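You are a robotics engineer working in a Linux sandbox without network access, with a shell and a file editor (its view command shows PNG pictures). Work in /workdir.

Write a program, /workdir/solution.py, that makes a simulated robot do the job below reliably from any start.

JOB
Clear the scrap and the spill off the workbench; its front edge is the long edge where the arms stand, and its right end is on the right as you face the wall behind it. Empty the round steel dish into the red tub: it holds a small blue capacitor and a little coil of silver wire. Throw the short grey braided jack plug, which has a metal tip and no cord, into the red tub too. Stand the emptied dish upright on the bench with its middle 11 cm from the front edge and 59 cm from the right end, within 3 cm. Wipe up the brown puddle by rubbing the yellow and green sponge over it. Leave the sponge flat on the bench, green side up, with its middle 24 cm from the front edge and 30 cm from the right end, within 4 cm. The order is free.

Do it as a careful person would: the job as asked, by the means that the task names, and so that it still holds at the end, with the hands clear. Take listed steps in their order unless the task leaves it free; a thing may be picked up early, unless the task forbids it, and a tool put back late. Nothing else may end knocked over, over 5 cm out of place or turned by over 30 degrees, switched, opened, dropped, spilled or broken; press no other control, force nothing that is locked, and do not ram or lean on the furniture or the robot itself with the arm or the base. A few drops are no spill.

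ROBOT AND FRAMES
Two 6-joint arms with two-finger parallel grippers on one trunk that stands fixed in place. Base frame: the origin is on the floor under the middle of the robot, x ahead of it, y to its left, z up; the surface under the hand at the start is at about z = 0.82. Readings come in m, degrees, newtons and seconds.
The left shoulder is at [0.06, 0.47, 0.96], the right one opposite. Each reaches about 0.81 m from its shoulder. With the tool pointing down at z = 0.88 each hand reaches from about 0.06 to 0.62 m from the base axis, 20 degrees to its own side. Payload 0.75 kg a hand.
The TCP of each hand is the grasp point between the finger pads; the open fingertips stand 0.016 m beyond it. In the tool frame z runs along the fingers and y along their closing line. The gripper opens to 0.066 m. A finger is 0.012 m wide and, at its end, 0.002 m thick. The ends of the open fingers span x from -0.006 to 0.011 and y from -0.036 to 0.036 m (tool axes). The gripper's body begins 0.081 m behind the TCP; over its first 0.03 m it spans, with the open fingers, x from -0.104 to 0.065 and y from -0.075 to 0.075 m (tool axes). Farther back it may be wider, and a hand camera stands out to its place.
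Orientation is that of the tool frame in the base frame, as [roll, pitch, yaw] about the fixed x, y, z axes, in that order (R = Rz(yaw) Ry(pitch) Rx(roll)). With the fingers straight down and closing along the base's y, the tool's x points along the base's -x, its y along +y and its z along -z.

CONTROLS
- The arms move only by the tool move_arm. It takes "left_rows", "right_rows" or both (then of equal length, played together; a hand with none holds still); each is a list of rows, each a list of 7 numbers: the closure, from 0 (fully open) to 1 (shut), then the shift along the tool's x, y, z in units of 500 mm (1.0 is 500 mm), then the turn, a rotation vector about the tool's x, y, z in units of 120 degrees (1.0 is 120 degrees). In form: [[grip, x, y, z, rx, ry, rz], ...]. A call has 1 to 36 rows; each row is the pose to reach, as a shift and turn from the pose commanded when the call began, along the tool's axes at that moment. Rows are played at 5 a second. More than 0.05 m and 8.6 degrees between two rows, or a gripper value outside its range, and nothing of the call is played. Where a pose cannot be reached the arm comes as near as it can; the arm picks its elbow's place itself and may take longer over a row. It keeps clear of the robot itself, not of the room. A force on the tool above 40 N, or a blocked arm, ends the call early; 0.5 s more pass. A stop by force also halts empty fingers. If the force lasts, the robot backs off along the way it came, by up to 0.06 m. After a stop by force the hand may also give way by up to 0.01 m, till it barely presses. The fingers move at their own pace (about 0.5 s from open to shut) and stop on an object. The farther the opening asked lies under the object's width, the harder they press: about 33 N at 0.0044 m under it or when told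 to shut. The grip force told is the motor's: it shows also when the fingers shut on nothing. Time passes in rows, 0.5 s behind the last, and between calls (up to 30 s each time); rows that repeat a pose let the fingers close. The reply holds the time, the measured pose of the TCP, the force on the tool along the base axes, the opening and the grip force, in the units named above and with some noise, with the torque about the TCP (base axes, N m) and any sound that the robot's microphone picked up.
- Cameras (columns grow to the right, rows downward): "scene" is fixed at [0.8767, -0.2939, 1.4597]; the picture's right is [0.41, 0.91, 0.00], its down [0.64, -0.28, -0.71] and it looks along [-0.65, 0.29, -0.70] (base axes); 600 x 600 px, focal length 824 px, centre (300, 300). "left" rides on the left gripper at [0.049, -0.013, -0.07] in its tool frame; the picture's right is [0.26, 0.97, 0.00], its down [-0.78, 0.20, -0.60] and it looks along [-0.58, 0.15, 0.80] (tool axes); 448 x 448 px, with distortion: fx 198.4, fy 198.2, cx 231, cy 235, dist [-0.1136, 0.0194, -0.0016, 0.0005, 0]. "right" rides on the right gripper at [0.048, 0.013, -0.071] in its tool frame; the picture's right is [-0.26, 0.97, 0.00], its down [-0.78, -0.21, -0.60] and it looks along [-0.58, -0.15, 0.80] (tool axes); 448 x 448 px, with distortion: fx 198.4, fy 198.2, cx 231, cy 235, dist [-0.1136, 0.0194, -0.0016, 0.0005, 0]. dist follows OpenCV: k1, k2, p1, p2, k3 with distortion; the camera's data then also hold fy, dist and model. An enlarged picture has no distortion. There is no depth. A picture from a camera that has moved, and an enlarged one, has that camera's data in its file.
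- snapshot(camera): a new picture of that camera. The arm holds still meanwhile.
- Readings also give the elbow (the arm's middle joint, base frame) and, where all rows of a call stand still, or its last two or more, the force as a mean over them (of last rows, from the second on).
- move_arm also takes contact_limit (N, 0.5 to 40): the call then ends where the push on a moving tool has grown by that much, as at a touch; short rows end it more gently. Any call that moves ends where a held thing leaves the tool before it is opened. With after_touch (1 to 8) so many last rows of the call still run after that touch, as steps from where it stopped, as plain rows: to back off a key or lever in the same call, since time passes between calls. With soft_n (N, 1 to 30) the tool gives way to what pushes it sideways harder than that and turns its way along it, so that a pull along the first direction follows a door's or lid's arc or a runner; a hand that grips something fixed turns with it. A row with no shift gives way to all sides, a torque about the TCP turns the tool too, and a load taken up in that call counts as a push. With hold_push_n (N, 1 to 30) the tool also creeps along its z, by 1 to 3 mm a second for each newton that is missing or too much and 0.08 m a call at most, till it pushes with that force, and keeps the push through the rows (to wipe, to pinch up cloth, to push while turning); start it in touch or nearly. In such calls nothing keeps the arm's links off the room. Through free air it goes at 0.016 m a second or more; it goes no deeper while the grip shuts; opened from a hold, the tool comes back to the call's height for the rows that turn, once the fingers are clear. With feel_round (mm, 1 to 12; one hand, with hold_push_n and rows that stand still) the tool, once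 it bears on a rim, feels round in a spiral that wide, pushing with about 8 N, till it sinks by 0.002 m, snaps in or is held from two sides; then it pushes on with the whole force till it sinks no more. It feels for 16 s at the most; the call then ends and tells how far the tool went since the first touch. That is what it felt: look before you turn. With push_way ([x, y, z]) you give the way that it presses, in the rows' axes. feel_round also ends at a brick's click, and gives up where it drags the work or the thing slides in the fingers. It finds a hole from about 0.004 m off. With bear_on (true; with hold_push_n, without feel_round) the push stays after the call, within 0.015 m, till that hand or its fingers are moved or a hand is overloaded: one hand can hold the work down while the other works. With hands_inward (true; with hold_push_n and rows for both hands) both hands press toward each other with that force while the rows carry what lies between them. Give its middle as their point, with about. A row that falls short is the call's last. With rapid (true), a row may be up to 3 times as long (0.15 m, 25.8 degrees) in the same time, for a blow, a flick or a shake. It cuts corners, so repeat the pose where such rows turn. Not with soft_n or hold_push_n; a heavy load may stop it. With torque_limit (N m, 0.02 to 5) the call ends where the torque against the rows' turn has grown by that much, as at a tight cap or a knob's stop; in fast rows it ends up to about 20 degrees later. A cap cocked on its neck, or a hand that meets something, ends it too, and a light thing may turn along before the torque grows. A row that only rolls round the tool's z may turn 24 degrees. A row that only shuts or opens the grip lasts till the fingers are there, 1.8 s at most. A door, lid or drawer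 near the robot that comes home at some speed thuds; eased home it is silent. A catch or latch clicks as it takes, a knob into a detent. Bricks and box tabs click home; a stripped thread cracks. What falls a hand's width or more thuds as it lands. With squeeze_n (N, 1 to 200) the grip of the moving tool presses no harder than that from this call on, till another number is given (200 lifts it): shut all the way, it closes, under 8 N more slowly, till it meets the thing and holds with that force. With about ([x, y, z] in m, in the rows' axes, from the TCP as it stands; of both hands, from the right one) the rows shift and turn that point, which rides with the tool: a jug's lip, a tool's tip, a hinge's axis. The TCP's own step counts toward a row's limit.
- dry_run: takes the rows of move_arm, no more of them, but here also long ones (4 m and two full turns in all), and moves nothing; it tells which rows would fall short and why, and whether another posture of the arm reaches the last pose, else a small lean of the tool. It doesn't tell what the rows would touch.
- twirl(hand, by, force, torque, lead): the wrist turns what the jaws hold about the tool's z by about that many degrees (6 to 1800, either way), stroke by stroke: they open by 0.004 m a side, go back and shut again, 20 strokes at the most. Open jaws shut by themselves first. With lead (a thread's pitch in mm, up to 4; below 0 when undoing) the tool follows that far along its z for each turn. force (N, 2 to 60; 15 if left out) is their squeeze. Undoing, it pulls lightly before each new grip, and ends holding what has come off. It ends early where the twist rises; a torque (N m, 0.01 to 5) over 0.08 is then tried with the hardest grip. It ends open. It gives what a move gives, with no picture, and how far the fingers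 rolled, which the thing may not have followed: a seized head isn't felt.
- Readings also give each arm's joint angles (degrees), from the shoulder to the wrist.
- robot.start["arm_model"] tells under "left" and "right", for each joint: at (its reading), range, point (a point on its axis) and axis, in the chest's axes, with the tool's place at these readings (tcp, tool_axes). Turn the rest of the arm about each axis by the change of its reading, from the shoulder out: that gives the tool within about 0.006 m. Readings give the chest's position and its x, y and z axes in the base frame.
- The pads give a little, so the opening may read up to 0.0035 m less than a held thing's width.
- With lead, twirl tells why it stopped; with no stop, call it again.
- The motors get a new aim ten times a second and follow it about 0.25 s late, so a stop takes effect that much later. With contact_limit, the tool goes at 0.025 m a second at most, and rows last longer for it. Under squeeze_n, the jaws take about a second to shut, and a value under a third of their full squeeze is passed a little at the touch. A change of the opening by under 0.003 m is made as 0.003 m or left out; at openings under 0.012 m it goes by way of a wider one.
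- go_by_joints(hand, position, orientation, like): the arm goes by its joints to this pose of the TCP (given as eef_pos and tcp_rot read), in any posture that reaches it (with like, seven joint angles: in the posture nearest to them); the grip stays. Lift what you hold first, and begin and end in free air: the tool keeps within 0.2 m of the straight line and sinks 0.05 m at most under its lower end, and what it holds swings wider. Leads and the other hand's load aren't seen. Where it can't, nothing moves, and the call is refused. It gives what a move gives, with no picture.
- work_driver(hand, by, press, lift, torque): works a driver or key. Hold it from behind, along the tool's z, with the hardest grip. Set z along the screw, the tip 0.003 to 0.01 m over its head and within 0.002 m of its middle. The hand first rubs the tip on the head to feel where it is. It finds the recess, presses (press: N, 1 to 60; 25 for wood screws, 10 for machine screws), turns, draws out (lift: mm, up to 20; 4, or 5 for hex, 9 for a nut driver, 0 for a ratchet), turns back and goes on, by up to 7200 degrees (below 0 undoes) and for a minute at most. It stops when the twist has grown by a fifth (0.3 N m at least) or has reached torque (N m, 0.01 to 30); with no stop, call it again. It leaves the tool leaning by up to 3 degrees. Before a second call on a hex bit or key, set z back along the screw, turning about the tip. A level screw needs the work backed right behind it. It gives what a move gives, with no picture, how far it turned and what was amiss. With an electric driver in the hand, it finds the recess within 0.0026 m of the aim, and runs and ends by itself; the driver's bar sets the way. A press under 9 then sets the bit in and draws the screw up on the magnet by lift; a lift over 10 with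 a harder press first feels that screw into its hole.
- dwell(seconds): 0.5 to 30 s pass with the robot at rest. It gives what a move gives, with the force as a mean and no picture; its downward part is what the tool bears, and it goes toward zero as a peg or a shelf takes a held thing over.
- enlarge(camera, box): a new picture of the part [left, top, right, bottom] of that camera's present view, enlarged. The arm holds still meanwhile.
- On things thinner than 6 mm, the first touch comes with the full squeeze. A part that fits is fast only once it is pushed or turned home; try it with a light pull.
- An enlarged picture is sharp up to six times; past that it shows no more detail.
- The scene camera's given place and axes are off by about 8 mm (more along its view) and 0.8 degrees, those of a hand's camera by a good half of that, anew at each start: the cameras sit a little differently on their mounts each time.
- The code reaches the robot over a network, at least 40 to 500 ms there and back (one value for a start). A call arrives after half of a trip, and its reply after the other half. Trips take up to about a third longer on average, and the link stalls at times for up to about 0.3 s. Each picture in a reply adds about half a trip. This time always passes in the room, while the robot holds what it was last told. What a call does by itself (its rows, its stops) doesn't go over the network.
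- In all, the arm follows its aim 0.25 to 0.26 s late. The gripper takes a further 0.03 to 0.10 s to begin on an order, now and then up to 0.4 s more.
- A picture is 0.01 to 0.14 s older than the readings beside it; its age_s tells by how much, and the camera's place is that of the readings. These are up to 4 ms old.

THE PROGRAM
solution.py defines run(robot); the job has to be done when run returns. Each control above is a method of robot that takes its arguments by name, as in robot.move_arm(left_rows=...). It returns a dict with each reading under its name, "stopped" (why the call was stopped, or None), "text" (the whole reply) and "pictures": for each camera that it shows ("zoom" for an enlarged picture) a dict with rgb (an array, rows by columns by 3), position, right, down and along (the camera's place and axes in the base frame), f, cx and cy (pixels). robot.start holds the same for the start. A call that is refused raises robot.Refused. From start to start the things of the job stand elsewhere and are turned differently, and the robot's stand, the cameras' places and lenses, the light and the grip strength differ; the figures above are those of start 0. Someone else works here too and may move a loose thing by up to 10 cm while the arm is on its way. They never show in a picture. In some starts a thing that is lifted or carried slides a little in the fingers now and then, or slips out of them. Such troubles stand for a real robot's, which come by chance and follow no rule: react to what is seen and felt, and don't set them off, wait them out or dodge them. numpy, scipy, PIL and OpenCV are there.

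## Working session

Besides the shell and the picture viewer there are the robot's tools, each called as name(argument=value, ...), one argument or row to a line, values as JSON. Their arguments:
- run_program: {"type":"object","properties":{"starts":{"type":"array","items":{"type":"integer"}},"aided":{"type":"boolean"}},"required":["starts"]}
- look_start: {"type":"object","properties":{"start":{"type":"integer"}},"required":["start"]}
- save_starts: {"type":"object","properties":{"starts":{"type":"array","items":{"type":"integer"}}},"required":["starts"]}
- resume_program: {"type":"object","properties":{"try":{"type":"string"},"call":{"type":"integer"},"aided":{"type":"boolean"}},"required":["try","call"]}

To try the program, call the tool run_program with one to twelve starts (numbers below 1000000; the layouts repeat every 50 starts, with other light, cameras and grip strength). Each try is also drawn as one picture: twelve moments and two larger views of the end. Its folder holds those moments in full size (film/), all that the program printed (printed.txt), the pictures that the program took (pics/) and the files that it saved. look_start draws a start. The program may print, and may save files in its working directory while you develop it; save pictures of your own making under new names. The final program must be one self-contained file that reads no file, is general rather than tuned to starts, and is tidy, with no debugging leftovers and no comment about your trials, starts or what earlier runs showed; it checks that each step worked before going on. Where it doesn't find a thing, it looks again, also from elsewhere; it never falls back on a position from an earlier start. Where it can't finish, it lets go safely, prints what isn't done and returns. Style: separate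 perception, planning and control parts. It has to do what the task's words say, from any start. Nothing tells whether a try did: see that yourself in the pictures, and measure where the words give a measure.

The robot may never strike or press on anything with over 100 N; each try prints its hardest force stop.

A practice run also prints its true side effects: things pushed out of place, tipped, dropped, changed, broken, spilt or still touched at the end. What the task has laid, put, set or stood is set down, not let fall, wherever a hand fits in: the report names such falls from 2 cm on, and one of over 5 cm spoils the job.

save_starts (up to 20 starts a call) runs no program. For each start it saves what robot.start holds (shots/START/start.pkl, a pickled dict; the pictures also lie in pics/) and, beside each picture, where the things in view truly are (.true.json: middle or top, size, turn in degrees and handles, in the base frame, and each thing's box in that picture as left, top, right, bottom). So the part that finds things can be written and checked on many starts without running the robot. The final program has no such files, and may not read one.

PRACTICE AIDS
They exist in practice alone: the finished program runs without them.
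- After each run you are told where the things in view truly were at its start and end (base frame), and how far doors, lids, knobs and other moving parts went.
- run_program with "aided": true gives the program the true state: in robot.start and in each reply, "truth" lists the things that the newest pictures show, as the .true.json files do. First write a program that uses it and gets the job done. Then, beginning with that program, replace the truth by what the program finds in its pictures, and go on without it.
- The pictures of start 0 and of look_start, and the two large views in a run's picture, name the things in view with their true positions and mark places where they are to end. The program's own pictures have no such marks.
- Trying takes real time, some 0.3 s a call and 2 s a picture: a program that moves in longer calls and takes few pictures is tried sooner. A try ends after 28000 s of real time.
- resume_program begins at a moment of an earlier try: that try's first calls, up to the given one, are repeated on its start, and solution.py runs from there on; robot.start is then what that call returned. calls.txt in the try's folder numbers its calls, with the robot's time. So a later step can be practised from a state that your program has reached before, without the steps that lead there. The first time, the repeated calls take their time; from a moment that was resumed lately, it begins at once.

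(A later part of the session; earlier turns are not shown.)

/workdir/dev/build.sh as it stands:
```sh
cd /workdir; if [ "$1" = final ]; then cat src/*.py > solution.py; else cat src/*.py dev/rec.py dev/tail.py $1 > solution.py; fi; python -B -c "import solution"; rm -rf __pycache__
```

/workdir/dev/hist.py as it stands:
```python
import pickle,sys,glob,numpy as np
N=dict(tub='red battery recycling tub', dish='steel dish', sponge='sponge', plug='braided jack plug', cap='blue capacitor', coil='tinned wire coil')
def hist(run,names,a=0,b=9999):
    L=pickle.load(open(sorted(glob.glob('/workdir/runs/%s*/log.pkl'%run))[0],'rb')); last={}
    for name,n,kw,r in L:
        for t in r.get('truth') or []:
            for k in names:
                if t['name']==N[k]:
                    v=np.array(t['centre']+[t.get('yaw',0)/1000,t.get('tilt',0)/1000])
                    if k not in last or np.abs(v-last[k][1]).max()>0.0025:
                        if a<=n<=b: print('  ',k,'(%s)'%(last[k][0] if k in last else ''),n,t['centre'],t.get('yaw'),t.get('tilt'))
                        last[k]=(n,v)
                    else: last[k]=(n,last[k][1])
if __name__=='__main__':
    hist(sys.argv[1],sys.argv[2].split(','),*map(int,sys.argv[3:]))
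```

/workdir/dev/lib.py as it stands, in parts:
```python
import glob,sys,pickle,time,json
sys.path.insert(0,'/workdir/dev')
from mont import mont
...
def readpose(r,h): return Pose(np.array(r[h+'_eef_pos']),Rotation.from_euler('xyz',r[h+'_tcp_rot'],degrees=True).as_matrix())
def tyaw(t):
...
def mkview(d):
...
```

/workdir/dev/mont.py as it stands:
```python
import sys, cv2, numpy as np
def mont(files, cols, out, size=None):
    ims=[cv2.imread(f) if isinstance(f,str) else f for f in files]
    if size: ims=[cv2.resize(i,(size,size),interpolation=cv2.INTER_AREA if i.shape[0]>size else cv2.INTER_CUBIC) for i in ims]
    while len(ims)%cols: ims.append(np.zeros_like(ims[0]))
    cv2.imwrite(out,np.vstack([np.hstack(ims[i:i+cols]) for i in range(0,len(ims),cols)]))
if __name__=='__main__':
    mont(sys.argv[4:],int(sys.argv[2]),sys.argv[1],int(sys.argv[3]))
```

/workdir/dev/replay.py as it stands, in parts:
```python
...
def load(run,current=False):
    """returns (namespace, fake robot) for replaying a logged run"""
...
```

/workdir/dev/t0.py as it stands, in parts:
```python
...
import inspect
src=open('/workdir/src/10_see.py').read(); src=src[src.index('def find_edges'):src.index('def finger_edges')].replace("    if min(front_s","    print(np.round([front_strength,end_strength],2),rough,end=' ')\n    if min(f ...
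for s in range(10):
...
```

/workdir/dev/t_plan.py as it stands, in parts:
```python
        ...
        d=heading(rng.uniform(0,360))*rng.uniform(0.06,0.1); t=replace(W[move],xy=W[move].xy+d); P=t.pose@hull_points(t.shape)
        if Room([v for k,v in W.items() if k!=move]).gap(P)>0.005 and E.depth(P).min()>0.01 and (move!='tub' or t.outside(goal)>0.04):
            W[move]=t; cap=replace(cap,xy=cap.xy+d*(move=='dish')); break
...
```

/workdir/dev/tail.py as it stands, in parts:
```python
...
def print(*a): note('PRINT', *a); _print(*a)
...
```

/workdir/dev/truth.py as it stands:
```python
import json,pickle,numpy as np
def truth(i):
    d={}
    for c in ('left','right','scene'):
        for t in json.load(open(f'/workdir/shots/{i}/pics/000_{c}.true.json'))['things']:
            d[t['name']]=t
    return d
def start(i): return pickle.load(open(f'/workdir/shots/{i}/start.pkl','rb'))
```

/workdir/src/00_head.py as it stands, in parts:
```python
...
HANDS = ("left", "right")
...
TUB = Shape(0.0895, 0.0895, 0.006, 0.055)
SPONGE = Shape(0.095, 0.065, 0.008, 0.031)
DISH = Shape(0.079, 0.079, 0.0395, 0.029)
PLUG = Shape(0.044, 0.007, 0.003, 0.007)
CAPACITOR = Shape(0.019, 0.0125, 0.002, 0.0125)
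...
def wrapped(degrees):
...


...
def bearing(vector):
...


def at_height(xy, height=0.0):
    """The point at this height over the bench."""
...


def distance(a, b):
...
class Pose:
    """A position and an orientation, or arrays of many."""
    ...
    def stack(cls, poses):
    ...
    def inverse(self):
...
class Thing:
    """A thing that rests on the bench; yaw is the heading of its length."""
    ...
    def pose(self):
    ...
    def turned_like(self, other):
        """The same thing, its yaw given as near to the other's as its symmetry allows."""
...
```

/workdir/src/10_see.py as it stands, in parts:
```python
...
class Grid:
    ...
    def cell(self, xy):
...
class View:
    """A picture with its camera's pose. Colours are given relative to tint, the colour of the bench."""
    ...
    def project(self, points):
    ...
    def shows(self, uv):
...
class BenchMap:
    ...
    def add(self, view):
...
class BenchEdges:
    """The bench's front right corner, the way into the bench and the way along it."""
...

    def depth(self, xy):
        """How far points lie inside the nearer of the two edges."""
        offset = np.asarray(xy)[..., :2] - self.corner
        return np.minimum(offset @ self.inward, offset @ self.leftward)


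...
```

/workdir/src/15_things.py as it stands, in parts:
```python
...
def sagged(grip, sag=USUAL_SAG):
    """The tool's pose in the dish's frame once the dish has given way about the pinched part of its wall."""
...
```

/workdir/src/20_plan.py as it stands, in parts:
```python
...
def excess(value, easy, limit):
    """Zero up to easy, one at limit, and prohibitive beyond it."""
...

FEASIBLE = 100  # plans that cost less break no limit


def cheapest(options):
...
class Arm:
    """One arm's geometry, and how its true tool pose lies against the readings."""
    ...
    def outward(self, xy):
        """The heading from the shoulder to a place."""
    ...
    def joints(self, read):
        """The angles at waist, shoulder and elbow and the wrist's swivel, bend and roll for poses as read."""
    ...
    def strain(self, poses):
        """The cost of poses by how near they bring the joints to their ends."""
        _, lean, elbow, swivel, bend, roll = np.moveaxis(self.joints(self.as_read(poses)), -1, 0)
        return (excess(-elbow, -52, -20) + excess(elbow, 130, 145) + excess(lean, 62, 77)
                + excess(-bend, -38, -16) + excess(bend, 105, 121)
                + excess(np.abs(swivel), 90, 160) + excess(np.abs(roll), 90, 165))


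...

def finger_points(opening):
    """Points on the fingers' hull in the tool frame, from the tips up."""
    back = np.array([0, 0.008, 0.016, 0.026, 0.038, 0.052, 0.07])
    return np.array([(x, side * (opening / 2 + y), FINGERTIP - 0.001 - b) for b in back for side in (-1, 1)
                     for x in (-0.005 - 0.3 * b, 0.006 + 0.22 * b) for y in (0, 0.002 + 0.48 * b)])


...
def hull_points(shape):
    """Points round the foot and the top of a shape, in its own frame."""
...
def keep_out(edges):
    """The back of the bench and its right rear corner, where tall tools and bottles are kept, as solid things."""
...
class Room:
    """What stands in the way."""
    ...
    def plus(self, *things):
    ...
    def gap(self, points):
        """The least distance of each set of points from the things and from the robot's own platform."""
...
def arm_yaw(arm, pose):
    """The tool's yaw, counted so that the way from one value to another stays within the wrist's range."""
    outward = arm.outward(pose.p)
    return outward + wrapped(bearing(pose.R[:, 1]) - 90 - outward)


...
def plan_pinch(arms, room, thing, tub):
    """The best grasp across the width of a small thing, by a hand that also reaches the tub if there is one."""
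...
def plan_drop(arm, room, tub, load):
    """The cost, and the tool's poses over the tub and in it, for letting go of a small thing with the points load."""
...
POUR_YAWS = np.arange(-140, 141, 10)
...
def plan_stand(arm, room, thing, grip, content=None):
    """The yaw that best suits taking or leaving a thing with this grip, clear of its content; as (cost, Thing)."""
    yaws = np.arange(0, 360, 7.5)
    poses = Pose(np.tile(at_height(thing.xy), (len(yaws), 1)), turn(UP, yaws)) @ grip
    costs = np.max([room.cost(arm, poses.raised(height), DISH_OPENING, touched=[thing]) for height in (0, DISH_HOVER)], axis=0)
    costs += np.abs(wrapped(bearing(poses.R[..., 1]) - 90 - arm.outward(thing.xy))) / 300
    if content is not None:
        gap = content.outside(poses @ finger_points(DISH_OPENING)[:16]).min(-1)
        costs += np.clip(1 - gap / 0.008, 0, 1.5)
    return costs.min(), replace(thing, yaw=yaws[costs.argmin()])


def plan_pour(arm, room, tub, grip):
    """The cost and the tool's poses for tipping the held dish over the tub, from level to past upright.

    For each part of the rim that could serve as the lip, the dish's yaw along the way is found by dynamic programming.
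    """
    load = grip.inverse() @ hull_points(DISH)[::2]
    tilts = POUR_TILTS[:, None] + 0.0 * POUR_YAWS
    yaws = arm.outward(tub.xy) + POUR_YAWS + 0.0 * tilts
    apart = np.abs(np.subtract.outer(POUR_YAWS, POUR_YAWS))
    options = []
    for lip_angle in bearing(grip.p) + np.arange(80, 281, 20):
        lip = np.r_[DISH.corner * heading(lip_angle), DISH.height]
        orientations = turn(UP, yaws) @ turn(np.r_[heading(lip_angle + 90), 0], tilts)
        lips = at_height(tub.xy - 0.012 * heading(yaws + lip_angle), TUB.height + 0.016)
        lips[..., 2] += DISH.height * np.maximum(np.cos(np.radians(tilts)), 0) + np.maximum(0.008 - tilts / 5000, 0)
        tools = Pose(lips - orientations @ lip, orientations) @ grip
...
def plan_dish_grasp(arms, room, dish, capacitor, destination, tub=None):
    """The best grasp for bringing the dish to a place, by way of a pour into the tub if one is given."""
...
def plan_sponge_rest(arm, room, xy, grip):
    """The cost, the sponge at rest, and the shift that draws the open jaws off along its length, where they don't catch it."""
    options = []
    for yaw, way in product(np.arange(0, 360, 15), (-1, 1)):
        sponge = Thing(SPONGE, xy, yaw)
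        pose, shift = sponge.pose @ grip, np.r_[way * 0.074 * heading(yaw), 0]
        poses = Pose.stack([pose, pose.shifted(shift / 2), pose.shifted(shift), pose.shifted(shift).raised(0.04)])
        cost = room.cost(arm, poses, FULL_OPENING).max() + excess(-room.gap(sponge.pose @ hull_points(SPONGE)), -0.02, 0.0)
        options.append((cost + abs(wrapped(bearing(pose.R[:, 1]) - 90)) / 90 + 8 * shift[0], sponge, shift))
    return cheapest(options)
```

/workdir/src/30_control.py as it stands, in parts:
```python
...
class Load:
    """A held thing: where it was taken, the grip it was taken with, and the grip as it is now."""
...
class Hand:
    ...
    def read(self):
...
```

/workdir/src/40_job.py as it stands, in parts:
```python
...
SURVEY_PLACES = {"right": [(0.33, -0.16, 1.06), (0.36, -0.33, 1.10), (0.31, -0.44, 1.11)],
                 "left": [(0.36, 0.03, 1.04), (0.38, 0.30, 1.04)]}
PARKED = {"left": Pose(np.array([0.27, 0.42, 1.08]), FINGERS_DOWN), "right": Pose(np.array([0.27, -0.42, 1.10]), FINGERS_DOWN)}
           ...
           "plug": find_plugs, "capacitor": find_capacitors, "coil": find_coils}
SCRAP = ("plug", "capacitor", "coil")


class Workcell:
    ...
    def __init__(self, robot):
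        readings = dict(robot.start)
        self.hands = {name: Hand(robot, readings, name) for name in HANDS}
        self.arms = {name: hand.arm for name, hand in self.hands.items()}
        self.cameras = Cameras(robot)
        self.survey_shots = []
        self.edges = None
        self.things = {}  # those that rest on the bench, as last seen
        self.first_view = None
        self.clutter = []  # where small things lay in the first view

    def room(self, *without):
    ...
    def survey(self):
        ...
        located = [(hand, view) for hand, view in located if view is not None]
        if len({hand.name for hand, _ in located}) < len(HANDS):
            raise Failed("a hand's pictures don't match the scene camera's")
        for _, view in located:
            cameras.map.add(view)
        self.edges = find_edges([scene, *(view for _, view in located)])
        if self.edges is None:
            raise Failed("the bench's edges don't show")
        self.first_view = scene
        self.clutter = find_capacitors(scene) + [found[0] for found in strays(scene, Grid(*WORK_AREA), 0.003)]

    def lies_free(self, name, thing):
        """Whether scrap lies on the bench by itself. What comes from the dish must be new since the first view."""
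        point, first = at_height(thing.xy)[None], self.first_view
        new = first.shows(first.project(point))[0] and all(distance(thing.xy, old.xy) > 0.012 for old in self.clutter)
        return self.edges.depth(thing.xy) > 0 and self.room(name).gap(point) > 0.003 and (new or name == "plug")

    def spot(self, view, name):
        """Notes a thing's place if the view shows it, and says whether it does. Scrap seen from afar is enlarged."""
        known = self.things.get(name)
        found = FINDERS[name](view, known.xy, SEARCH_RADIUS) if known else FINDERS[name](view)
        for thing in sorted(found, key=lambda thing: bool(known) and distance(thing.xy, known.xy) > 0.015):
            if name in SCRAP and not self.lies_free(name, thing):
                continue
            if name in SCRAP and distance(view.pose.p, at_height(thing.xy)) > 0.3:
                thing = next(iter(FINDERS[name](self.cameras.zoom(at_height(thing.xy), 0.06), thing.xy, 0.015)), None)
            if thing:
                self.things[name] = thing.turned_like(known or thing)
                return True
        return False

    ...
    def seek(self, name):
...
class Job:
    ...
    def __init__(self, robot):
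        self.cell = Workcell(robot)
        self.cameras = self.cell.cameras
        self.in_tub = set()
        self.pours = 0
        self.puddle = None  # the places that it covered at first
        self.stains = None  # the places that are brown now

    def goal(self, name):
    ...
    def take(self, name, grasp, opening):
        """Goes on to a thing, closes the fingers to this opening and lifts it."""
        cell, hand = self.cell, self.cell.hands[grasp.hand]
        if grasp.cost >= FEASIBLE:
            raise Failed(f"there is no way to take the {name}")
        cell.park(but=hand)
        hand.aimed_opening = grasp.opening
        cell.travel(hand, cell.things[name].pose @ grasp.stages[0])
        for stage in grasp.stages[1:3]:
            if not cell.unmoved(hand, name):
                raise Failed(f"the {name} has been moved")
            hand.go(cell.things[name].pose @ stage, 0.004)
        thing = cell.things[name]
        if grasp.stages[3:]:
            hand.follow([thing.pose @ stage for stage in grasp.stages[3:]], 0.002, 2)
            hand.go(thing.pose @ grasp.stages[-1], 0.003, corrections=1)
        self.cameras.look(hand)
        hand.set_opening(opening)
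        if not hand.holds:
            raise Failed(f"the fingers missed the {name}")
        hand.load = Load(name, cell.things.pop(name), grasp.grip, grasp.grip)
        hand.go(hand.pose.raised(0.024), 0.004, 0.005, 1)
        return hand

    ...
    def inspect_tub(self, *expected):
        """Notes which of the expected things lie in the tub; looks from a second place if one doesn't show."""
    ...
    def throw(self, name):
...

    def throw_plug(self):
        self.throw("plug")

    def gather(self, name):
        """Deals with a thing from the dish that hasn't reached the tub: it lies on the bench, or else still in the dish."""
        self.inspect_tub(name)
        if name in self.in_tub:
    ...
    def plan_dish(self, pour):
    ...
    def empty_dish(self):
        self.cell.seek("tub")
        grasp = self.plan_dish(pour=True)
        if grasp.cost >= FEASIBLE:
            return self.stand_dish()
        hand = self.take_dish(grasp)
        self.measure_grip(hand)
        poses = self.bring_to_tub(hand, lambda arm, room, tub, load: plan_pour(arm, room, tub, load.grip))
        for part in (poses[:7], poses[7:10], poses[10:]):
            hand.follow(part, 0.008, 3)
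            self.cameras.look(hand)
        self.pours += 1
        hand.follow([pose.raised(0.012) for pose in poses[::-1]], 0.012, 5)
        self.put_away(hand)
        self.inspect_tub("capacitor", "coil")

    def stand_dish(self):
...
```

```bash
cd /workdir; sed -n '/STEP empty_dish/,/STEP [a-z_]*$/p' runs/015_start15/notes.txt | head -32 | cut -c1-190; python dev/hist.py 015_start15 dish,cap,coil 55 75; echo; sed -n '/STEP empty_dish/,/PRINT/p' runs/015_start12/notes.txt | head -20 | cut -c1-190; grep -n "find dish" runs/015_start12/notes.txt
```

```text
 47 113.3 #### STEP empty_dish
 48 113.3 find tub [Thing(0.4260 0.0716 121.7)] true [[0.424, 0.068, 0.847], 122, 0]
 49 113.3 find dish [Thing(0.4334 -0.0766 0.0)] true [[0.43, -0.08, 0.834], -90, 0]
 50 113.3 plan_dish_grasp left 1.32 Pose([-0.0018  0.0375  0.0262] yaw 0.0 tilt 42.0)
 50 113.3 route 0.5533 1.08
 52 128.8     moved left Pose([ 0.4316 -0.0391  0.8962] yaw 0.0 tilt 42.0) err [-1.3  2.3  4.1] [-0.1  0.3  0. ] F [-3.6, 8.3, 4.3] w 0.0216
 53 128.8   look left 70 Pose([ 0.4294 -0.0267  0.8908] yaw -0.7 tilt 40.3) [-2.4 10.4 -8.7] [-4.2  3.7  2.8]
 53 128.8 find dish [Thing(0.4309 -0.0757 0.0)] true [[0.43, -0.08, 0.834], -90, 0]
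 54 131.8     moved left Pose([ 0.4291 -0.0382  0.8762] yaw 0.0 tilt 42.0) err [ 1.5 -2.3  2.7] [-0.5 -0.2  0.1] F [-9.7, 24.7, 0.9] w 0.0216
 55 132.6     moved left Pose([ 0.4291 -0.0382  0.8762] yaw 0.0 tilt 42.0) err [-1.1 -0.3 -4.4] [ 0.3 -0.  -0.1] F [11.8, -26.9, -3.9] w 0.0216
 56 133.4     moved left Pose([ 0.4291 -0.0382  0.8762] yaw 0.0 tilt 42.0) err [ 0.9  0.3 -1. ] [0.3 0.1 0.2] F [0, -1.3, -8.5] w 0.0216
 57 133.4   look left 65 Pose([ 0.4304 -0.0373  0.8747] yaw 0.1 tilt 41.9) [-2.  11.  -9.2] [-4.2  3.6  2.7]
 57 133.4 find dish [Thing(0.4310 -0.0753 0.0)] true [[0.43, -0.08, 0.834], -90, 0]
 58 136.6     moved left Pose([ 0.4292 -0.0378  0.8462] yaw 0.0 tilt 42.0) err [-0.7 -0.   3.2] [ 0.1  0.2 -0.1] F [-2.1, 4.6, 4.5] w 0.0216
 59 137.4     moved left Pose([ 0.4292 -0.0378  0.8462] yaw 0.0 tilt 42.0) err [-0.3 -0.9  1.1] [-0.5 -0.2 -0. ] F [1.7, -4.2, 5.8] w 0.0216
 60 137.4   look left 42 Pose([ 0.4288 -0.0386  0.8474] yaw 0.2 tilt 42.3) [-2.1 11.1 -9.1] [-4.3  3.5  3. ]
 61 139.7 grip left [0] 0.0046 33.5
 62 141.8     moved left Pose([ 0.4289 -0.039   0.8715] yaw 0.4 tilt 42.5) err [ 0.1  0.3 -6.4] [ 0.6  0.1 -0.2] F [0.7, -0.6, -8.7] w 0.0037
 63 142.8 PRINT empty_dish: the dish is not in the fingers
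 64 144.6 grip left [0.026] 0.026 0.1
 65 146.4     moved left Pose([ 0.4284 -0.0376  0.916 ] yaw 0.7 tilt 42.3) err [ 0.4 -0.3  1.4] [-0.1  0.   0. ] F [1.1, -1.7, -7.4] w 0.026
 65 146.4 route 0.5197 1.08
 67 155.6     moved left Pose([0.27 0.42 1.08] yaw 0.0 tilt 0.0) err [ 1.1 -1.1  3.8] [-0.4 -0.6  0. ] F [0, -1.2, -7.8] w 0.066
 68 155.6 find tub [Thing(0.4259 0.0716 121.7)] true [[0.424, 0.068, 0.847], 122, 0]
 68 155.6 find dish [Thing(0.4348 -0.0757 0.0)] true [[0.432, -0.08, 0.834], -83, 0]
 68 155.6 find sponge [Thing(0.2751 -0.1673 28.6)] true [[0.273, -0.173, 0.836], None, None]
 69 155.6 find_stains 5653
 69 155.6 #### STEP empty_dish
   coil (60) 61 [0.416, -0.08, 0.827] -87.0 1
   dish (60) 61 [0.433, -0.079, 0.835] -86.0 1
   cap (61) 62 [0.449, -0.071, 0.845] -87.0 7
   coil (61) 62 [0.417, -0.078, 0.841] -87.0 7
   dish (61) 62 [0.433, -0.077, 0.849] -85.0 7
   cap (62) 63 [0.447, -0.076, 0.832] -85.0 3
   coil (62) 63 [0.416, -0.084, 0.828] -85.0 3
   dish (62) 63 [0.432, -0.079, 0.836] -83.0 3
   cap (63) 64 [0.447, -0.077, 0.83] -85.0 0
   coil (63) 64 [0.416, -0.085, 0.827] -85.0 0
   dish (63) 64 [0.432, -0.08, 0.834] -83.0 0

 48 111.0 #### STEP empty_dish
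 49 111.0 find tub [Thing(0.5415 0.0451 76.4)] true [[0.538, 0.048, 0.847], -14, 0]
 50 111.0 find dish [Thing(0.5354 -0.0819 0.0)] true [[0.53, -0.08, 0.834], -90, 0]
 51 111.0 plan_dish_grasp right 2.26 Pose([-0.016  -0.034   0.0262] yaw -22.5 tilt 42.0)
 51 111.0 route 0.384 1.101
 53 125.8     moved right Pose([ 0.5194 -0.1159  0.8962] yaw -22.5 tilt 42.0) err [0.4 1.4 3.3] [0.3 0.  0.1] F [-1.1, -0.8, 5] w 0.0218
 54 125.8   look right 69 Pose([ 0.5176 -0.1155  0.8928] yaw -23.0 tilt 39.7) [ 0.4 -0.6 -6. ] [0.8 1.  0.9]
 54 125.8 find dish [Thing(0.5339 -0.0824 0.0)] true [[0.53, -0.08, 0.834], -90, 0]
 55 128.3     moved right Pose([ 0.5179 -0.1164  0.8762] yaw -22.5 tilt 42.0) err [ 0.4 -0.2  0.3] [ 0.1  0.1 -0.2] F [3.3, 4.8, 5.4] w 0.0218
 56 128.3   look right 71 Pose([ 0.518  -0.1168  0.8762] yaw -22.7 tilt 41.8) [ 0.2 -0.9 -6.3] [0.8 1.  0.8]
 56 128.3 find dish [Thing(0.5339 -0.0827 0.0)] true [[0.53, -0.08, 0.834], -90, 0]
 57 131.7     moved right Pose([ 0.5179 -0.1167  0.8462] yaw -22.5 tilt 42.0) err [0.  0.4 0.1] [-0.1  0.1 -0.1] F [0.5, 0.5, 4.6] w 0.0218
 58 131.7   look right 32 Pose([ 0.5181 -0.1166  0.8457] yaw -22.6 tilt 42.2) [ 0.4 -1.3 -6.8] [0.3 0.9 0.8]
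 59 134.1 grip right [0] 0.0046 32.6
 60 136.1     moved right Pose([ 0.519  -0.1157  0.8694] yaw -22.7 tilt 42.7) err [-1.7  0.4 -3.5] [-0.3  0.4  0.6] F [-0.6, -1.6, -9.8] w 0.0038
 61 136.1   look right 60 Pose([ 0.5175 -0.115   0.8666] yaw -22.2 tilt 42.0) [ 0.6 -1.  -6.1] [0.7 1.2 0.7]
 61 136.1 held [ 0.5362 -0.0825  0.85  ] 7.297 true [[0.529, -0.081, 0.852], -90, 7]
 61 136.1 PRINT empty_dish: there is no way to bring the dish to the tub
 75 172.9 #### STEP empty_dish
 76 172.9 find tub [Thing(0.5414 0.0453 76.7)] true [[0.538, 0.048, 0.847], -14, 0]
12: 15  16.0 find dish [Thing(0.5354 -0.0819 0.0)] true [[0.53, -0.08, 0.834], -90, 0]
57: 47 111.0 find dish [Thing(0.5354 -0.0819 0.0)] true [[0.53, -0.08, 0.834], -90, 0]
62: 50 111.0 find dish [Thing(0.5354 -0.0819 0.0)] true [[0.53, -0.08, 0.834], -90, 0]
67: 54 125.8 find dish [Thing(0.5339 -0.0824 0.0)] true [[0.53, -0.08, 0.834], -90, 0]
70: 56 128.3 find dish [Thing(0.5339 -0.0827 0.0)] true [[0.53, -0.08, 0.834], -90, 0]
93: 74 172.9 find dish [Thing(0.4064 0.0963 0.0)] true [[0.401, 0.098, 0.834], -5, 0]
98: 77 172.9 find dish [Thing(0.4064 0.0963 0.0)] true [[0.401, 0.098, 0.834], -5, 0]
103: 81 188.1 find dish [Thing(0.4043 0.0956 0.0)] true [[0.401, 0.098, 0.834], -5, 0]
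106: 83 190.8 find dish NONE true [[0.401, 0.098, 0.834], -5, 0]
107: 84 190.8 find dish [Thing(0.4061 0.0957 0.0)] true [[0.401, 0.098, 0.834], -5, 0]
150:118 275.6 find dish [Thing(0.4034 0.0960 0.0)] true [[0.398, 0.098, 0.834], -22, 0]
193:158 376.8 find dish [Thing(0.4034 0.0960 0.0)] true [[0.398, 0.098, 0.834], -22, 0]
```

```bash
cd /workdir/dev; cat > t_elbow.py <<'E'
from lib import *
np.set_printoptions(precision=0,suppress=True)
s=start(0); arms={h:Arm(s['arm_model'][h],np.array(s['chest position']),readpose(s,h).inverse()@View(s['pictures'][h]).pose) for h in HANDS}
tl=lambda R: np.degrees(np.arccos(np.clip(-R[2,2],-1,1)))
el=lambda h,P: arms[h].joints(Pose.stack(P))[:,2].min()
for i in map(int,sys.argv[1:]):
    T=truth(i); mk=lambda n,sh: Thing(sh,np.array(T[n]['centre'][:2]),tyaw(T[n]))
    tub,dish,sp,plug=mk('red battery recycling tub',TUB),mk('steel dish',DISH),mk('sponge',SPONGE),mk('braided jack plug',PLUG); cap=mk('blue capacitor',CAPACITOR)
    off=dish.xy-[0.48,-0.13]; goal=off+[0.35,0.05]
    K=Room(keep_out(BenchEdges(off+[0.24,-0.54],np.array([1.,0]),np.array([0,1.]))))
    pg=plan_pinch(arms,K.plus(sp,dish),plug,tub); pd=plan_drop(arms[pg.hand],K.plus(sp,dish),tub,pg.stages[-1].inverse()@hull_points(PLUG))
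    out='%2d tub %s drop %s %.0f'%(i,tub.xy*100,pg.hand[0],el(pg.hand,pd[1]))
    for d,c in ((dish,cap),(Thing(DISH,goal),None)):
        g=plan_dish_grasp(arms,K.plus(sp),d,c,goal,tub); P=plan_pour(arms[g.hand],K.plus(sp),tub,sagged(g.grip))
        out+=' | %s %.1f t%.0f take %.0f pour %.0f (%.1f)'%(g.hand[0],g.cost,tl(g.grip.R),el(g.hand,[d.pose@x for x in g.stages]),el(g.hand,P[1]),P[0])
    print(out,flush=True)
E
export OMP_NUM_THREADS=1 OPENBLAS_NUM_THREADS=1; python t_elbow.py $(seq 0 14) > p0.txt & python t_elbow.py $(seq 15 29) > p1.txt; wait; cat p0.txt p1.txt
```

```text
 0 tub [47.  2.] drop l 47 | r 1.2 t42 take 80 pour 46 (0.3) | r 1.2 t42 take 74 pour 46 (0.3)
 1 tub [48. 14.] drop l 49 | l 0.9 t42 take 45 pour 44 (0.1) | l 0.9 t32 take 89 pour 51 (0.3)
 2 tub [47. 20.] drop l 66 | l 0.7 t32 take 47 pour 73 (0.2) | l 0.8 t32 take 97 pour 79 (0.2)
 3 tub [49.  5.] drop l 51 | r 1.6 t42 take 80 pour 25 (0.7) | l 1.0 t32 take 81 pour 48 (0.4)
 4 tub [52. 20.] drop l 49 | l 1.5 t42 take 27 pour 48 (0.0) | l 0.7 t32 take 83 pour 57 (0.2)
 5 tub [42. 13.] drop l 63 | l 1.0 t32 take 56 pour 69 (0.2) | l 1.2 t20 take 94 pour 42 (0.5)
 6 tub [54. 13.] drop l 40 | l 0.9 t42 take 41 pour 61 (0.1) | l 0.8 t32 take 91 pour 52 (0.2)
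 7 tub [47. 10.] drop l 53 | l 0.9 t42 take 46 pour 52 (0.1) | l 0.8 t32 take 89 pour 46 (0.2)
 8 tub [46.  8.] drop l 37 | l 0.9 t42 take 43 pour 45 (0.0) | l 0.8 t32 take 89 pour 47 (0.2)
 9 tub [52. -1.] drop l 37 | r 1.0 t42 take 77 pour 31 (0.9) | r 0.9 t42 take 57 pour 40 (0.3)
10 tub [52. 10.] drop l 52 | l 1.6 t42 take 27 pour 47 (0.1) | l 0.8 t32 take 83 pour 51 (0.2)
11 tub [46.  8.] drop l 52 | r 2.0 t42 take 80 pour 44 (1.2) | l 0.8 t20 take 81 pour 50 (0.5)
12 tub [54.  5.] drop l 50 | r 2.3 t42 take 58 pour 29 (1.5) | l 1.0 t42 take 85 pour 46 (0.2)
13 tub [48.  8.] drop l 46 | l 0.8 t32 take 45 pour 53 (0.2) | l 0.8 t32 take 97 pour 56 (0.2)
14 tub [46. 15.] drop l 57 | l 203.3 t20 take 0 pour 49 (0.5) | l 0.7 t32 take 74 pour 61 (0.2)
15 tub [42.  7.] drop l 44 | r 1.3 t42 take 81 pour 40 (0.3) | l 1.3 t42 take 104 pour 42 (0.5)
16 tub [48.  8.] drop l 44 | l 1.0 t42 take 46 pour 49 (0.1) | l 1.0 t42 take 91 pour 49 (0.1)
17 tub [48. 14.] drop l 47 | l 0.8 t42 take 45 pour 57 (0.0) | l 0.8 t32 take 89 pour 55 (0.2)
18 tub [48.  7.] drop l 42 | l 1.6 t42 take 45 pour 47 (0.2) | l 1.0 t32 take 92 pour 54 (0.5)
19 tub [47. 26.] drop l 73 | l 0.6 t32 take 47 pour 84 (0.1) | l 0.7 t32 take 97 pour 80 (0.2)
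20 tub [46.  4.] drop l 40 | r 1.2 t42 take 80 pour 40 (0.3) | l 0.9 t32 take 81 pour 44 (0.3)
21 tub [47.  5.] drop l 39 | l 1.5 t32 take 26 pour 54 (0.3) | l 0.9 t32 take 89 pour 47 (0.2)
22 tub [42. -3.] drop l 42 | r 1.3 t20 take 86 pour 21 (163.7) | r 1.2 t32 take 73 pour 51 (1.8)
23 tub [53. -1.] drop l 48 | r 1.2 t42 take 80 pour 27 (1.1) | r 1.2 t42 take 57 pour 36 (0.5)
24 tub [53. 16.] drop l 50 | l 0.9 t42 take 47 pour 45 (0.1) | l 0.8 t20 take 91 pour 48 (0.5)
25 tub [48.  3.] drop l 47 | r 1.2 t42 take 75 pour 26 (1.2) | l 0.9 t32 take 89 pour 45 (0.3)
26 tub [48.  7.] drop l 42 | l 1.0 t42 take 39 pour 49 (0.1) | l 0.9 t32 take 89 pour 50 (0.2)
27 tub [47. 12.] drop l 46 | l 0.9 t42 take 49 pour 50 (0.1) | l 0.9 t32 take 109 pour 61 (0.3)
28 tub [42.  6.] drop l 39 | l 1.1 t32 take 43 pour 55 (0.2) | l 1.2 t32 take 105 pour 71 (0.7)
29 tub [48.  6.] drop l 40 | l 1.4 t42 take 39 pour 47 (0.2) | l 0.9 t42 take 94 pour 48 (0.1)
```

```bash
cd /workdir; cat > dev/sub.py <<'E'
def sub(path, pairs):
    s=open('/workdir/src/'+path).read()
    for a,b in pairs:
        assert s.count(a)==1,(path,a,s.count(a))
        s=s.replace(a,b)
    open('/workdir/src/'+path,'w').write(s)
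E
cd dev; python - <<'E'
from sub import sub
sub('20_plan.py',[
('''        """The cost of poses by how near they bring the joints to their ends."""''',
'''        """The cost of poses by how near the joints come to their ends. A straight elbow reads its friction as great force."""'''),
('return (excess(-elbow, -52, -20) +','return (3 * excess(-elbow, -54, -25) +'),
('yaws = arm.outward(tub.xy) + POUR_YAWS + 0.0 * tilts','yaws = arm.outward(tub.xy) - tool_yaw(grip) + POUR_YAWS + 0.0 * tilts'),
('''def finger_points(opening):''','''def tool_yaw(poses):
    return bearing(poses.R[..., 1]) - 90


def finger_points(opening):'''),
('wrapped(bearing(pose.R[:, 1]) - 90 - outward)','wrapped(tool_yaw(pose) - outward)'),
('wrapped(bearing(poses.R[..., 1]) - 90 - arm.outward(thing.xy))','wrapped(tool_yaw(poses) - arm.outward(thing.xy))'),
('wrapped(bearing(pose.R[:, 1]) - 90))','wrapped(tool_yaw(pose)))'),
('''FEASIBLE = 100  # plans that cost less break no limit
''','''FEASIBLE = 100  # plans that cost less break no limit
EASY = 2.2  # plans that cost less keep well away from all limits
'''),
])
sub('40_job.py',[
('"left": [(0.36, 0.03, 1.04),','"left": [(0.35, 0.065, 1.035),'),
('''        self.cell.seek("tub")
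        grasp = self.plan_dish(pour=True)
        if grasp.cost >= FEASIBLE:
            return self.stand_dish()
''','''        """Pours the dish out over the tub. If that is awkward from where it stands, it goes to its goal first."""
        self.cell.seek("tub")
        grasp = self.plan_dish(pour=True)
        if grasp.cost > EASY and distance(self.cell.things["dish"].xy, self.goal("dish")) > 0.03:
            self.stand_dish()
            grasp = self.plan_dish(pour=True)
'''),
])
E
export OMP_NUM_THREADS=1 OPENBLAS_NUM_THREADS=1; python t_elbow.py $(seq 0 14) > p0.txt & python t_elbow.py $(seq 15 29) > p1.txt; wait; cat p0.txt p1.txt
```

```text
 0 tub [47.  2.] drop l 47 | r 1.3 t42 take 80 pour 46 (0.4) | l 1.2 t42 take 78 pour 52 (0.4)
 1 tub [48. 14.] drop l 49 | l 1.0 t42 take 46 pour 51 (0.1) | l 0.9 t32 take 89 pour 51 (0.3)
 2 tub [47. 20.] drop l 66 | l 0.8 t32 take 49 pour 76 (0.2) | l 0.8 t32 take 97 pour 76 (0.2)
 3 tub [49.  5.] drop l 51 | r 1.9 t42 take 88 pour 47 (1.1) | l 1.1 t32 take 81 pour 49 (0.4)
 4 tub [52. 20.] drop l 49 | l 3.5 t42 take 27 pour 52 (0.0) | l 0.7 t32 take 83 pour 62 (0.2)
 5 tub [42. 13.] drop l 63 | l 1.0 t32 take 56 pour 64 (0.2) | l 1.2 t20 take 94 pour 53 (0.5)
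 6 tub [54. 13.] drop l 56 | l 1.0 t42 take 49 pour 53 (0.1) | l 0.8 t32 take 91 pour 55 (0.2)
 7 tub [47. 10.] drop l 53 | l 1.0 t42 take 46 pour 56 (0.1) | l 0.8 t32 take 89 pour 53 (0.2)
 8 tub [46.  8.] drop l 54 | l 1.2 t42 take 43 pour 67 (0.0) | l 0.8 t32 take 89 pour 54 (0.2)
 9 tub [52. -1.] drop l 55 | r 1.3 t42 take 77 pour 40 (0.6) | r 1.3 t42 take 57 pour 40 (0.6)
10 tub [52. 10.] drop l 52 | l 3.6 t42 take 27 pour 61 (0.1) | l 0.8 t32 take 83 pour 50 (0.3)
11 tub [46.  8.] drop l 52 | r 2.2 t42 take 80 pour 44 (1.4) | l 0.8 t32 take 81 pour 52 (0.2)
12 tub [54.  5.] drop l 50 | r 3.6 t42 take 58 pour 29 (2.7) | l 1.1 t42 take 85 pour 46 (0.3)
13 tub [48.  8.] drop l 46 | l 1.0 t32 take 45 pour 59 (0.2) | l 0.8 t32 take 97 pour 59 (0.2)
14 tub [46. 15.] drop l 57 | l 407.2 t20 take 0 pour 57 (0.5) | l 0.7 t32 take 74 pour 58 (0.2)
15 tub [42.  7.] drop l 58 | l 1.6 t32 take 45 pour 52 (0.5) | l 1.3 t42 take 104 pour 58 (0.4)
16 tub [48.  8.] drop l 44 | l 1.2 t42 take 46 pour 50 (0.2) | l 1.0 t32 take 89 pour 57 (0.4)
17 tub [48. 14.] drop l 47 | l 1.0 t42 take 46 pour 50 (0.1) | l 0.8 t32 take 89 pour 61 (0.2)
18 tub [48.  7.] drop l 58 | l 1.8 t42 take 45 pour 49 (0.2) | l 1.0 t32 take 92 pour 56 (0.5)
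19 tub [47. 26.] drop l 73 | l 0.7 t32 take 49 pour 82 (0.1) | l 0.7 t32 take 97 pour 82 (0.1)
20 tub [46.  4.] drop l 56 | r 1.5 t42 take 80 pour 40 (0.6) | l 0.9 t32 take 81 pour 54 (0.3)
21 tub [47.  5.] drop l 56 | l 1.8 t42 take 46 pour 52 (0.1) | l 0.9 t32 take 89 pour 54 (0.3)
22 tub [42. -3.] drop l 57 | r 1.4 t32 take 75 pour 56 (0.4) | r 1.2 t32 take 73 pour 56 (0.4)
23 tub [53. -1.] drop l 48 | r 1.4 t42 take 80 pour 54 (0.7) | r 1.3 t42 take 57 pour 54 (0.7)
24 tub [53. 16.] drop l 50 | l 0.9 t42 take 48 pour 53 (0.2) | l 0.8 t32 take 100 pour 55 (0.2)
25 tub [48.  3.] drop l 47 | r 1.7 t42 take 75 pour 53 (0.8) | l 1.0 t32 take 89 pour 46 (0.4)
26 tub [48.  7.] drop l 58 | l 1.4 t42 take 43 pour 54 (0.1) | l 0.9 t32 take 89 pour 56 (0.3)
27 tub [47. 12.] drop l 61 | l 0.9 t42 take 49 pour 50 (0.1) | l 0.9 t32 take 109 pour 61 (0.3)
28 tub [42.  6.] drop l 55 | r 1.3 t42 take 76 pour 44 (0.4) | l 1.2 t32 take 105 pour 55 (0.2)
29 tub [48.  6.] drop l 57 | l 1.8 t42 take 45 pour 48 (0.3) | l 1.0 t42 take 94 pour 48 (0.2)
```

```bash
cd /workdir/dev; cat > moved.py <<'E'
import pickle,sys,glob,numpy as np
# things that moved while no hand was near them
for f in sorted(glob.glob('/workdir/runs/%s*/log.pkl'%sys.argv[1])):
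    L=pickle.load(open(f,'rb')); last={}; tcp=[]
    for name,n,kw,r in L:
        if 'left_eef_pos' in r: tcp.append((n,np.array([r['left_eef_pos'],r['right_eef_pos']])))
        for t in r.get('truth') or []:
            if 'centre' not in t: continue
            v=np.array(t['centre']); k=t['name']
            if k in last and np.abs(v-last[k][1]).max()>0.004:
                near=min(np.linalg.norm(p-last[k][1],axis=1).min() for m,p in tcp if m>=last[k][0]-1)
                if near>0.1 or k not in ('steel dish','sponge','braided jack plug','blue capacitor','tinned wire coil'): print(f.split('/')[3],k,last[k][0],n,last[k][1],v,'%.2f'%near)
            last[k]=(n,v)
E
python moved.py 01[2-5]
```

```text
012_start2 red battery recycling tub 54 55 [0.468 0.204 0.847] [0.459 0.198 0.847] 0.11
012_start2 braided jack plug 54 55 [0.464 0.202 0.826] [0.456 0.196 0.826] 0.13
012_start2 blue capacitor 56 57 [0.456 0.233 0.84 ] [0.456 0.241 0.828] 0.11
012_start2 tinned wire coil 56 57 [0.469 0.22  0.83 ] [0.477 0.222 0.829] 0.12
012_start3 braided jack plug 56 57 [0.498 0.042 0.826] [0.492 0.041 0.826] 0.14
012_start4 red battery recycling tub 52 53 [0.518 0.202 0.847] [0.518 0.215 0.847] 0.11
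012_start4 braided jack plug 52 53 [0.518 0.203 0.826] [0.518 0.216 0.826] 0.13
012_start4 braided jack plug 56 57 [0.518 0.216 0.826] [0.52  0.221 0.826] 0.14
012_start5 blue capacitor 56 57 [0.393 0.118 0.828] [0.386 0.115 0.828] 0.14
012_start5 tinned wire coil 56 57 [0.415 0.118 0.87 ] [0.402 0.113 0.829] 0.10
012_start6 tinned wire coil 57 58 [0.511 0.167 0.832] [0.535 0.158 0.825] 0.14
012_start6 blue capacitor 76 77 [0.495 0.114 0.828] [0.474 0.122 0.828] 0.11
012_start6 red battery recycling tub 76 77 [0.533 0.131 0.847] [0.515 0.131 0.847] 0.10
012_start6 tinned wire coil 76 77 [0.535 0.158 0.825] [0.523 0.157 0.825] 0.14
012_start6 braided jack plug 76 77 [0.537 0.136 0.826] [0.519 0.134 0.826] 0.12
012_start7 blue capacitor 57 58 [0.474 0.12  0.845] [0.444 0.126 0.828] 0.13
012_start7 tinned wire coil 57 58 [0.479 0.105 0.83 ] [0.483 0.124 0.825] 0.14
013_start2 braided jack plug 69 70 [0.468 0.203 0.826] [0.474 0.209 0.826] 0.14
013_start2 blue capacitor 70 71 [0.451 0.211 0.828] [0.451 0.206 0.828] 0.14
013_start2 red battery recycling tub 70 71 [0.468 0.204 0.847] [0.468 0.199 0.847] 0.12
013_start2 tinned wire coil 70 71 [0.443 0.192 0.83 ] [0.443 0.186 0.83 ] 0.14
013_start2 braided jack plug 70 71 [0.474 0.209 0.826] [0.474 0.204 0.826] 0.14
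014_start1 blue capacitor 71 72 [ 0.479 -0.115  0.84 ] [ 0.476 -0.129  0.832] 0.13
014_start1 blue capacitor 72 73 [ 0.476 -0.129  0.832] [ 0.48  -0.131  0.826] 0.13
014_start13 blue capacitor 70 71 [ 0.54  -0.116  0.847] [ 0.574 -0.14   0.845] 0.16
014_start13 blue capacitor 71 72 [ 0.574 -0.14   0.845] [ 0.584 -0.142  0.826] 0.14
014_start22 bench cleaner bottle 138 139 [ 0.5   -0.47   0.932] [ 0.663 -0.509  0.857] 0.10
014_start22 bench cleaner bottle trigger 138 139 [ 0.5   -0.439  1.   ] [ 0.733 -0.49   0.869] 0.06
014_start22 bench cleaner bottle 139 140 [ 0.663 -0.509  0.857] [ 0.668 -0.507  0.842] 0.15
014_start22 bench cleaner bottle trigger 139 140 [ 0.733 -0.49   0.869] [ 0.741 -0.49   0.836] 0.17
014_start7 blue capacitor 69 70 [ 0.495 -0.212  0.834] [ 0.497 -0.241  0.83 ] 0.18
014_start7 tinned wire coil 69 70 [ 0.534 -0.106  0.831] [ 0.553 -0.104  0.828] 0.14
014_start7 blue capacitor 70 71 [ 0.497 -0.241  0.83 ] [ 0.519 -0.242  0.826] 0.17
014_start7 tinned wire coil 70 71 [ 0.553 -0.104  0.828] [ 0.58  -0.11   0.827] 0.14
015_start10 braided jack plug 75 76 [0.533 0.093 0.826] [0.529 0.091 0.826] 0.15
015_start10 braided jack plug 77 78 [0.529 0.091 0.826] [0.528 0.087 0.826] 0.13
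015_start12 blue capacitor 97 98 [0.536 0.055 0.856] [0.535 0.048 0.838] 0.12
015_start12 tinned wire coil 97 98 [0.569 0.065 0.855] [0.581 0.071 0.858] 0.13
015_start12 blue capacitor 98 99 [0.535 0.048 0.838] [0.541 0.025 0.828] 0.12
015_start15 braided jack plug 95 96 [0.426 0.071 0.826] [0.418 0.07  0.826] 0.13
015_start16 braided jack plug 78 79 [0.482 0.078 0.826] [0.478 0.077 0.826] 0.13
015_start17 braided jack plug 79 80 [0.484 0.142 0.826] [0.482 0.134 0.826] 0.13
015_start19 braided jack plug 75 76 [0.473 0.26  0.826] [0.475 0.255 0.826] 0.14
015_start20 braided jack plug 74 75 [0.459 0.041 0.826] [0.463 0.044 0.826] 0.15
015_start3 braided jack plug 73 74 [0.494 0.042 0.826] [0.499 0.058 0.826] 0.15
015_start3 blue capacitor 74 75 [0.496 0.024 0.828] [0.496 0.016 0.828] 0.14
015_start4 braided jack plug 75 76 [0.518 0.199 0.826] [0.519 0.193 0.826] 0.14
```

```bash
cd /workdir/dev; python - <<'E'
from sub import sub
sub('10_see.py',[
('''    def depth(self, xy):
        """How far points lie inside the nearer of the two edges."""
        offset = np.asarray(xy)[..., :2] - self.corner
        return np.minimum(offset @ self.inward, offset @ self.leftward)
''','''    def measure(self, xy):
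        """How far a place is from the front edge and from the right end."""
        return (xy - self.corner) @ self.inward, (xy - self.corner) @ self.leftward
'''),
])
sub('40_job.py',[
('''        self.first_view = None
        self.clutter = []  # where small things lay in the first view
''','''        self.first_seen = {}
        self.clutter = []  # the small things that lay about before the work began
'''),
('''        self.first_view = scene
''',''),
('''        """Whether scrap lies on the bench by itself. What comes from the dish must be new since the first view."""
        point, first = at_height(thing.xy)[None], self.first_view
        new = first.shows(first.project(point))[0] and all(distance(thing.xy, old.xy) > 0.012 for old in self.clutter)
        return self.edges.depth(thing.xy) > 0 and self.room(name).gap(point) > 0.003 and (new or name == "plug")
''','''        """Whether scrap lies by itself on the front of the bench. Of what lay there all along, only one thing is the plug."""
        from_front, from_right = self.edges.measure(thing.xy)
        is_new = all(distance(thing.xy, old.xy) > 0.012 for old in self.clutter)
        is_plug = name == "plug" and distance(thing.xy, self.first_seen.get(name, thing).xy) < 0.02
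        return (0 < from_front < SCRAP_DEPTH and from_right > 0 and (is_new or is_plug)
                and self.room(name).gap(at_height(thing.xy)[None]) > 0.003)
'''),
('''SCRAP = ("plug", "capacitor", "coil")
''','''SCRAP = ("plug", "capacitor", "coil")
SCRAP_DEPTH = 0.35  # what lies farther from the front edge is not taken for scrap
'''),
('''                self.things[name] = thing.turned_like(known or thing)
''','''                self.things[name] = thing.turned_like(known or thing)
                self.first_seen.setdefault(name, thing)
'''),
('''    def throw_plug(self):
        self.throw("plug")
''','''    def throw_plug(self):
        if "plug" in self.lifted:
            self.inspect_tub("plug")
        if "plug" not in self.in_tub:
            self.throw("plug")
'''),
('''        self.in_tub = set()
''','''        self.lifted = set()
        self.in_tub = set()
'''),
('''        hand.load = Load(name, cell.things.pop(name), grasp.grip, grasp.grip)
''','''        hand.load = Load(name, cell.things.pop(name), grasp.grip, grasp.grip)
        self.lifted.add(name)
'''),
])
E
sed -i 's/E.depth(P).min()>0.01/min(x.min() for x in E.measure(P[:,:2]))>0.01/' t_plan.py; cd ..; grep -n "\.depth" src/*; sh dev/build.sh
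```

```text
(no output)
```

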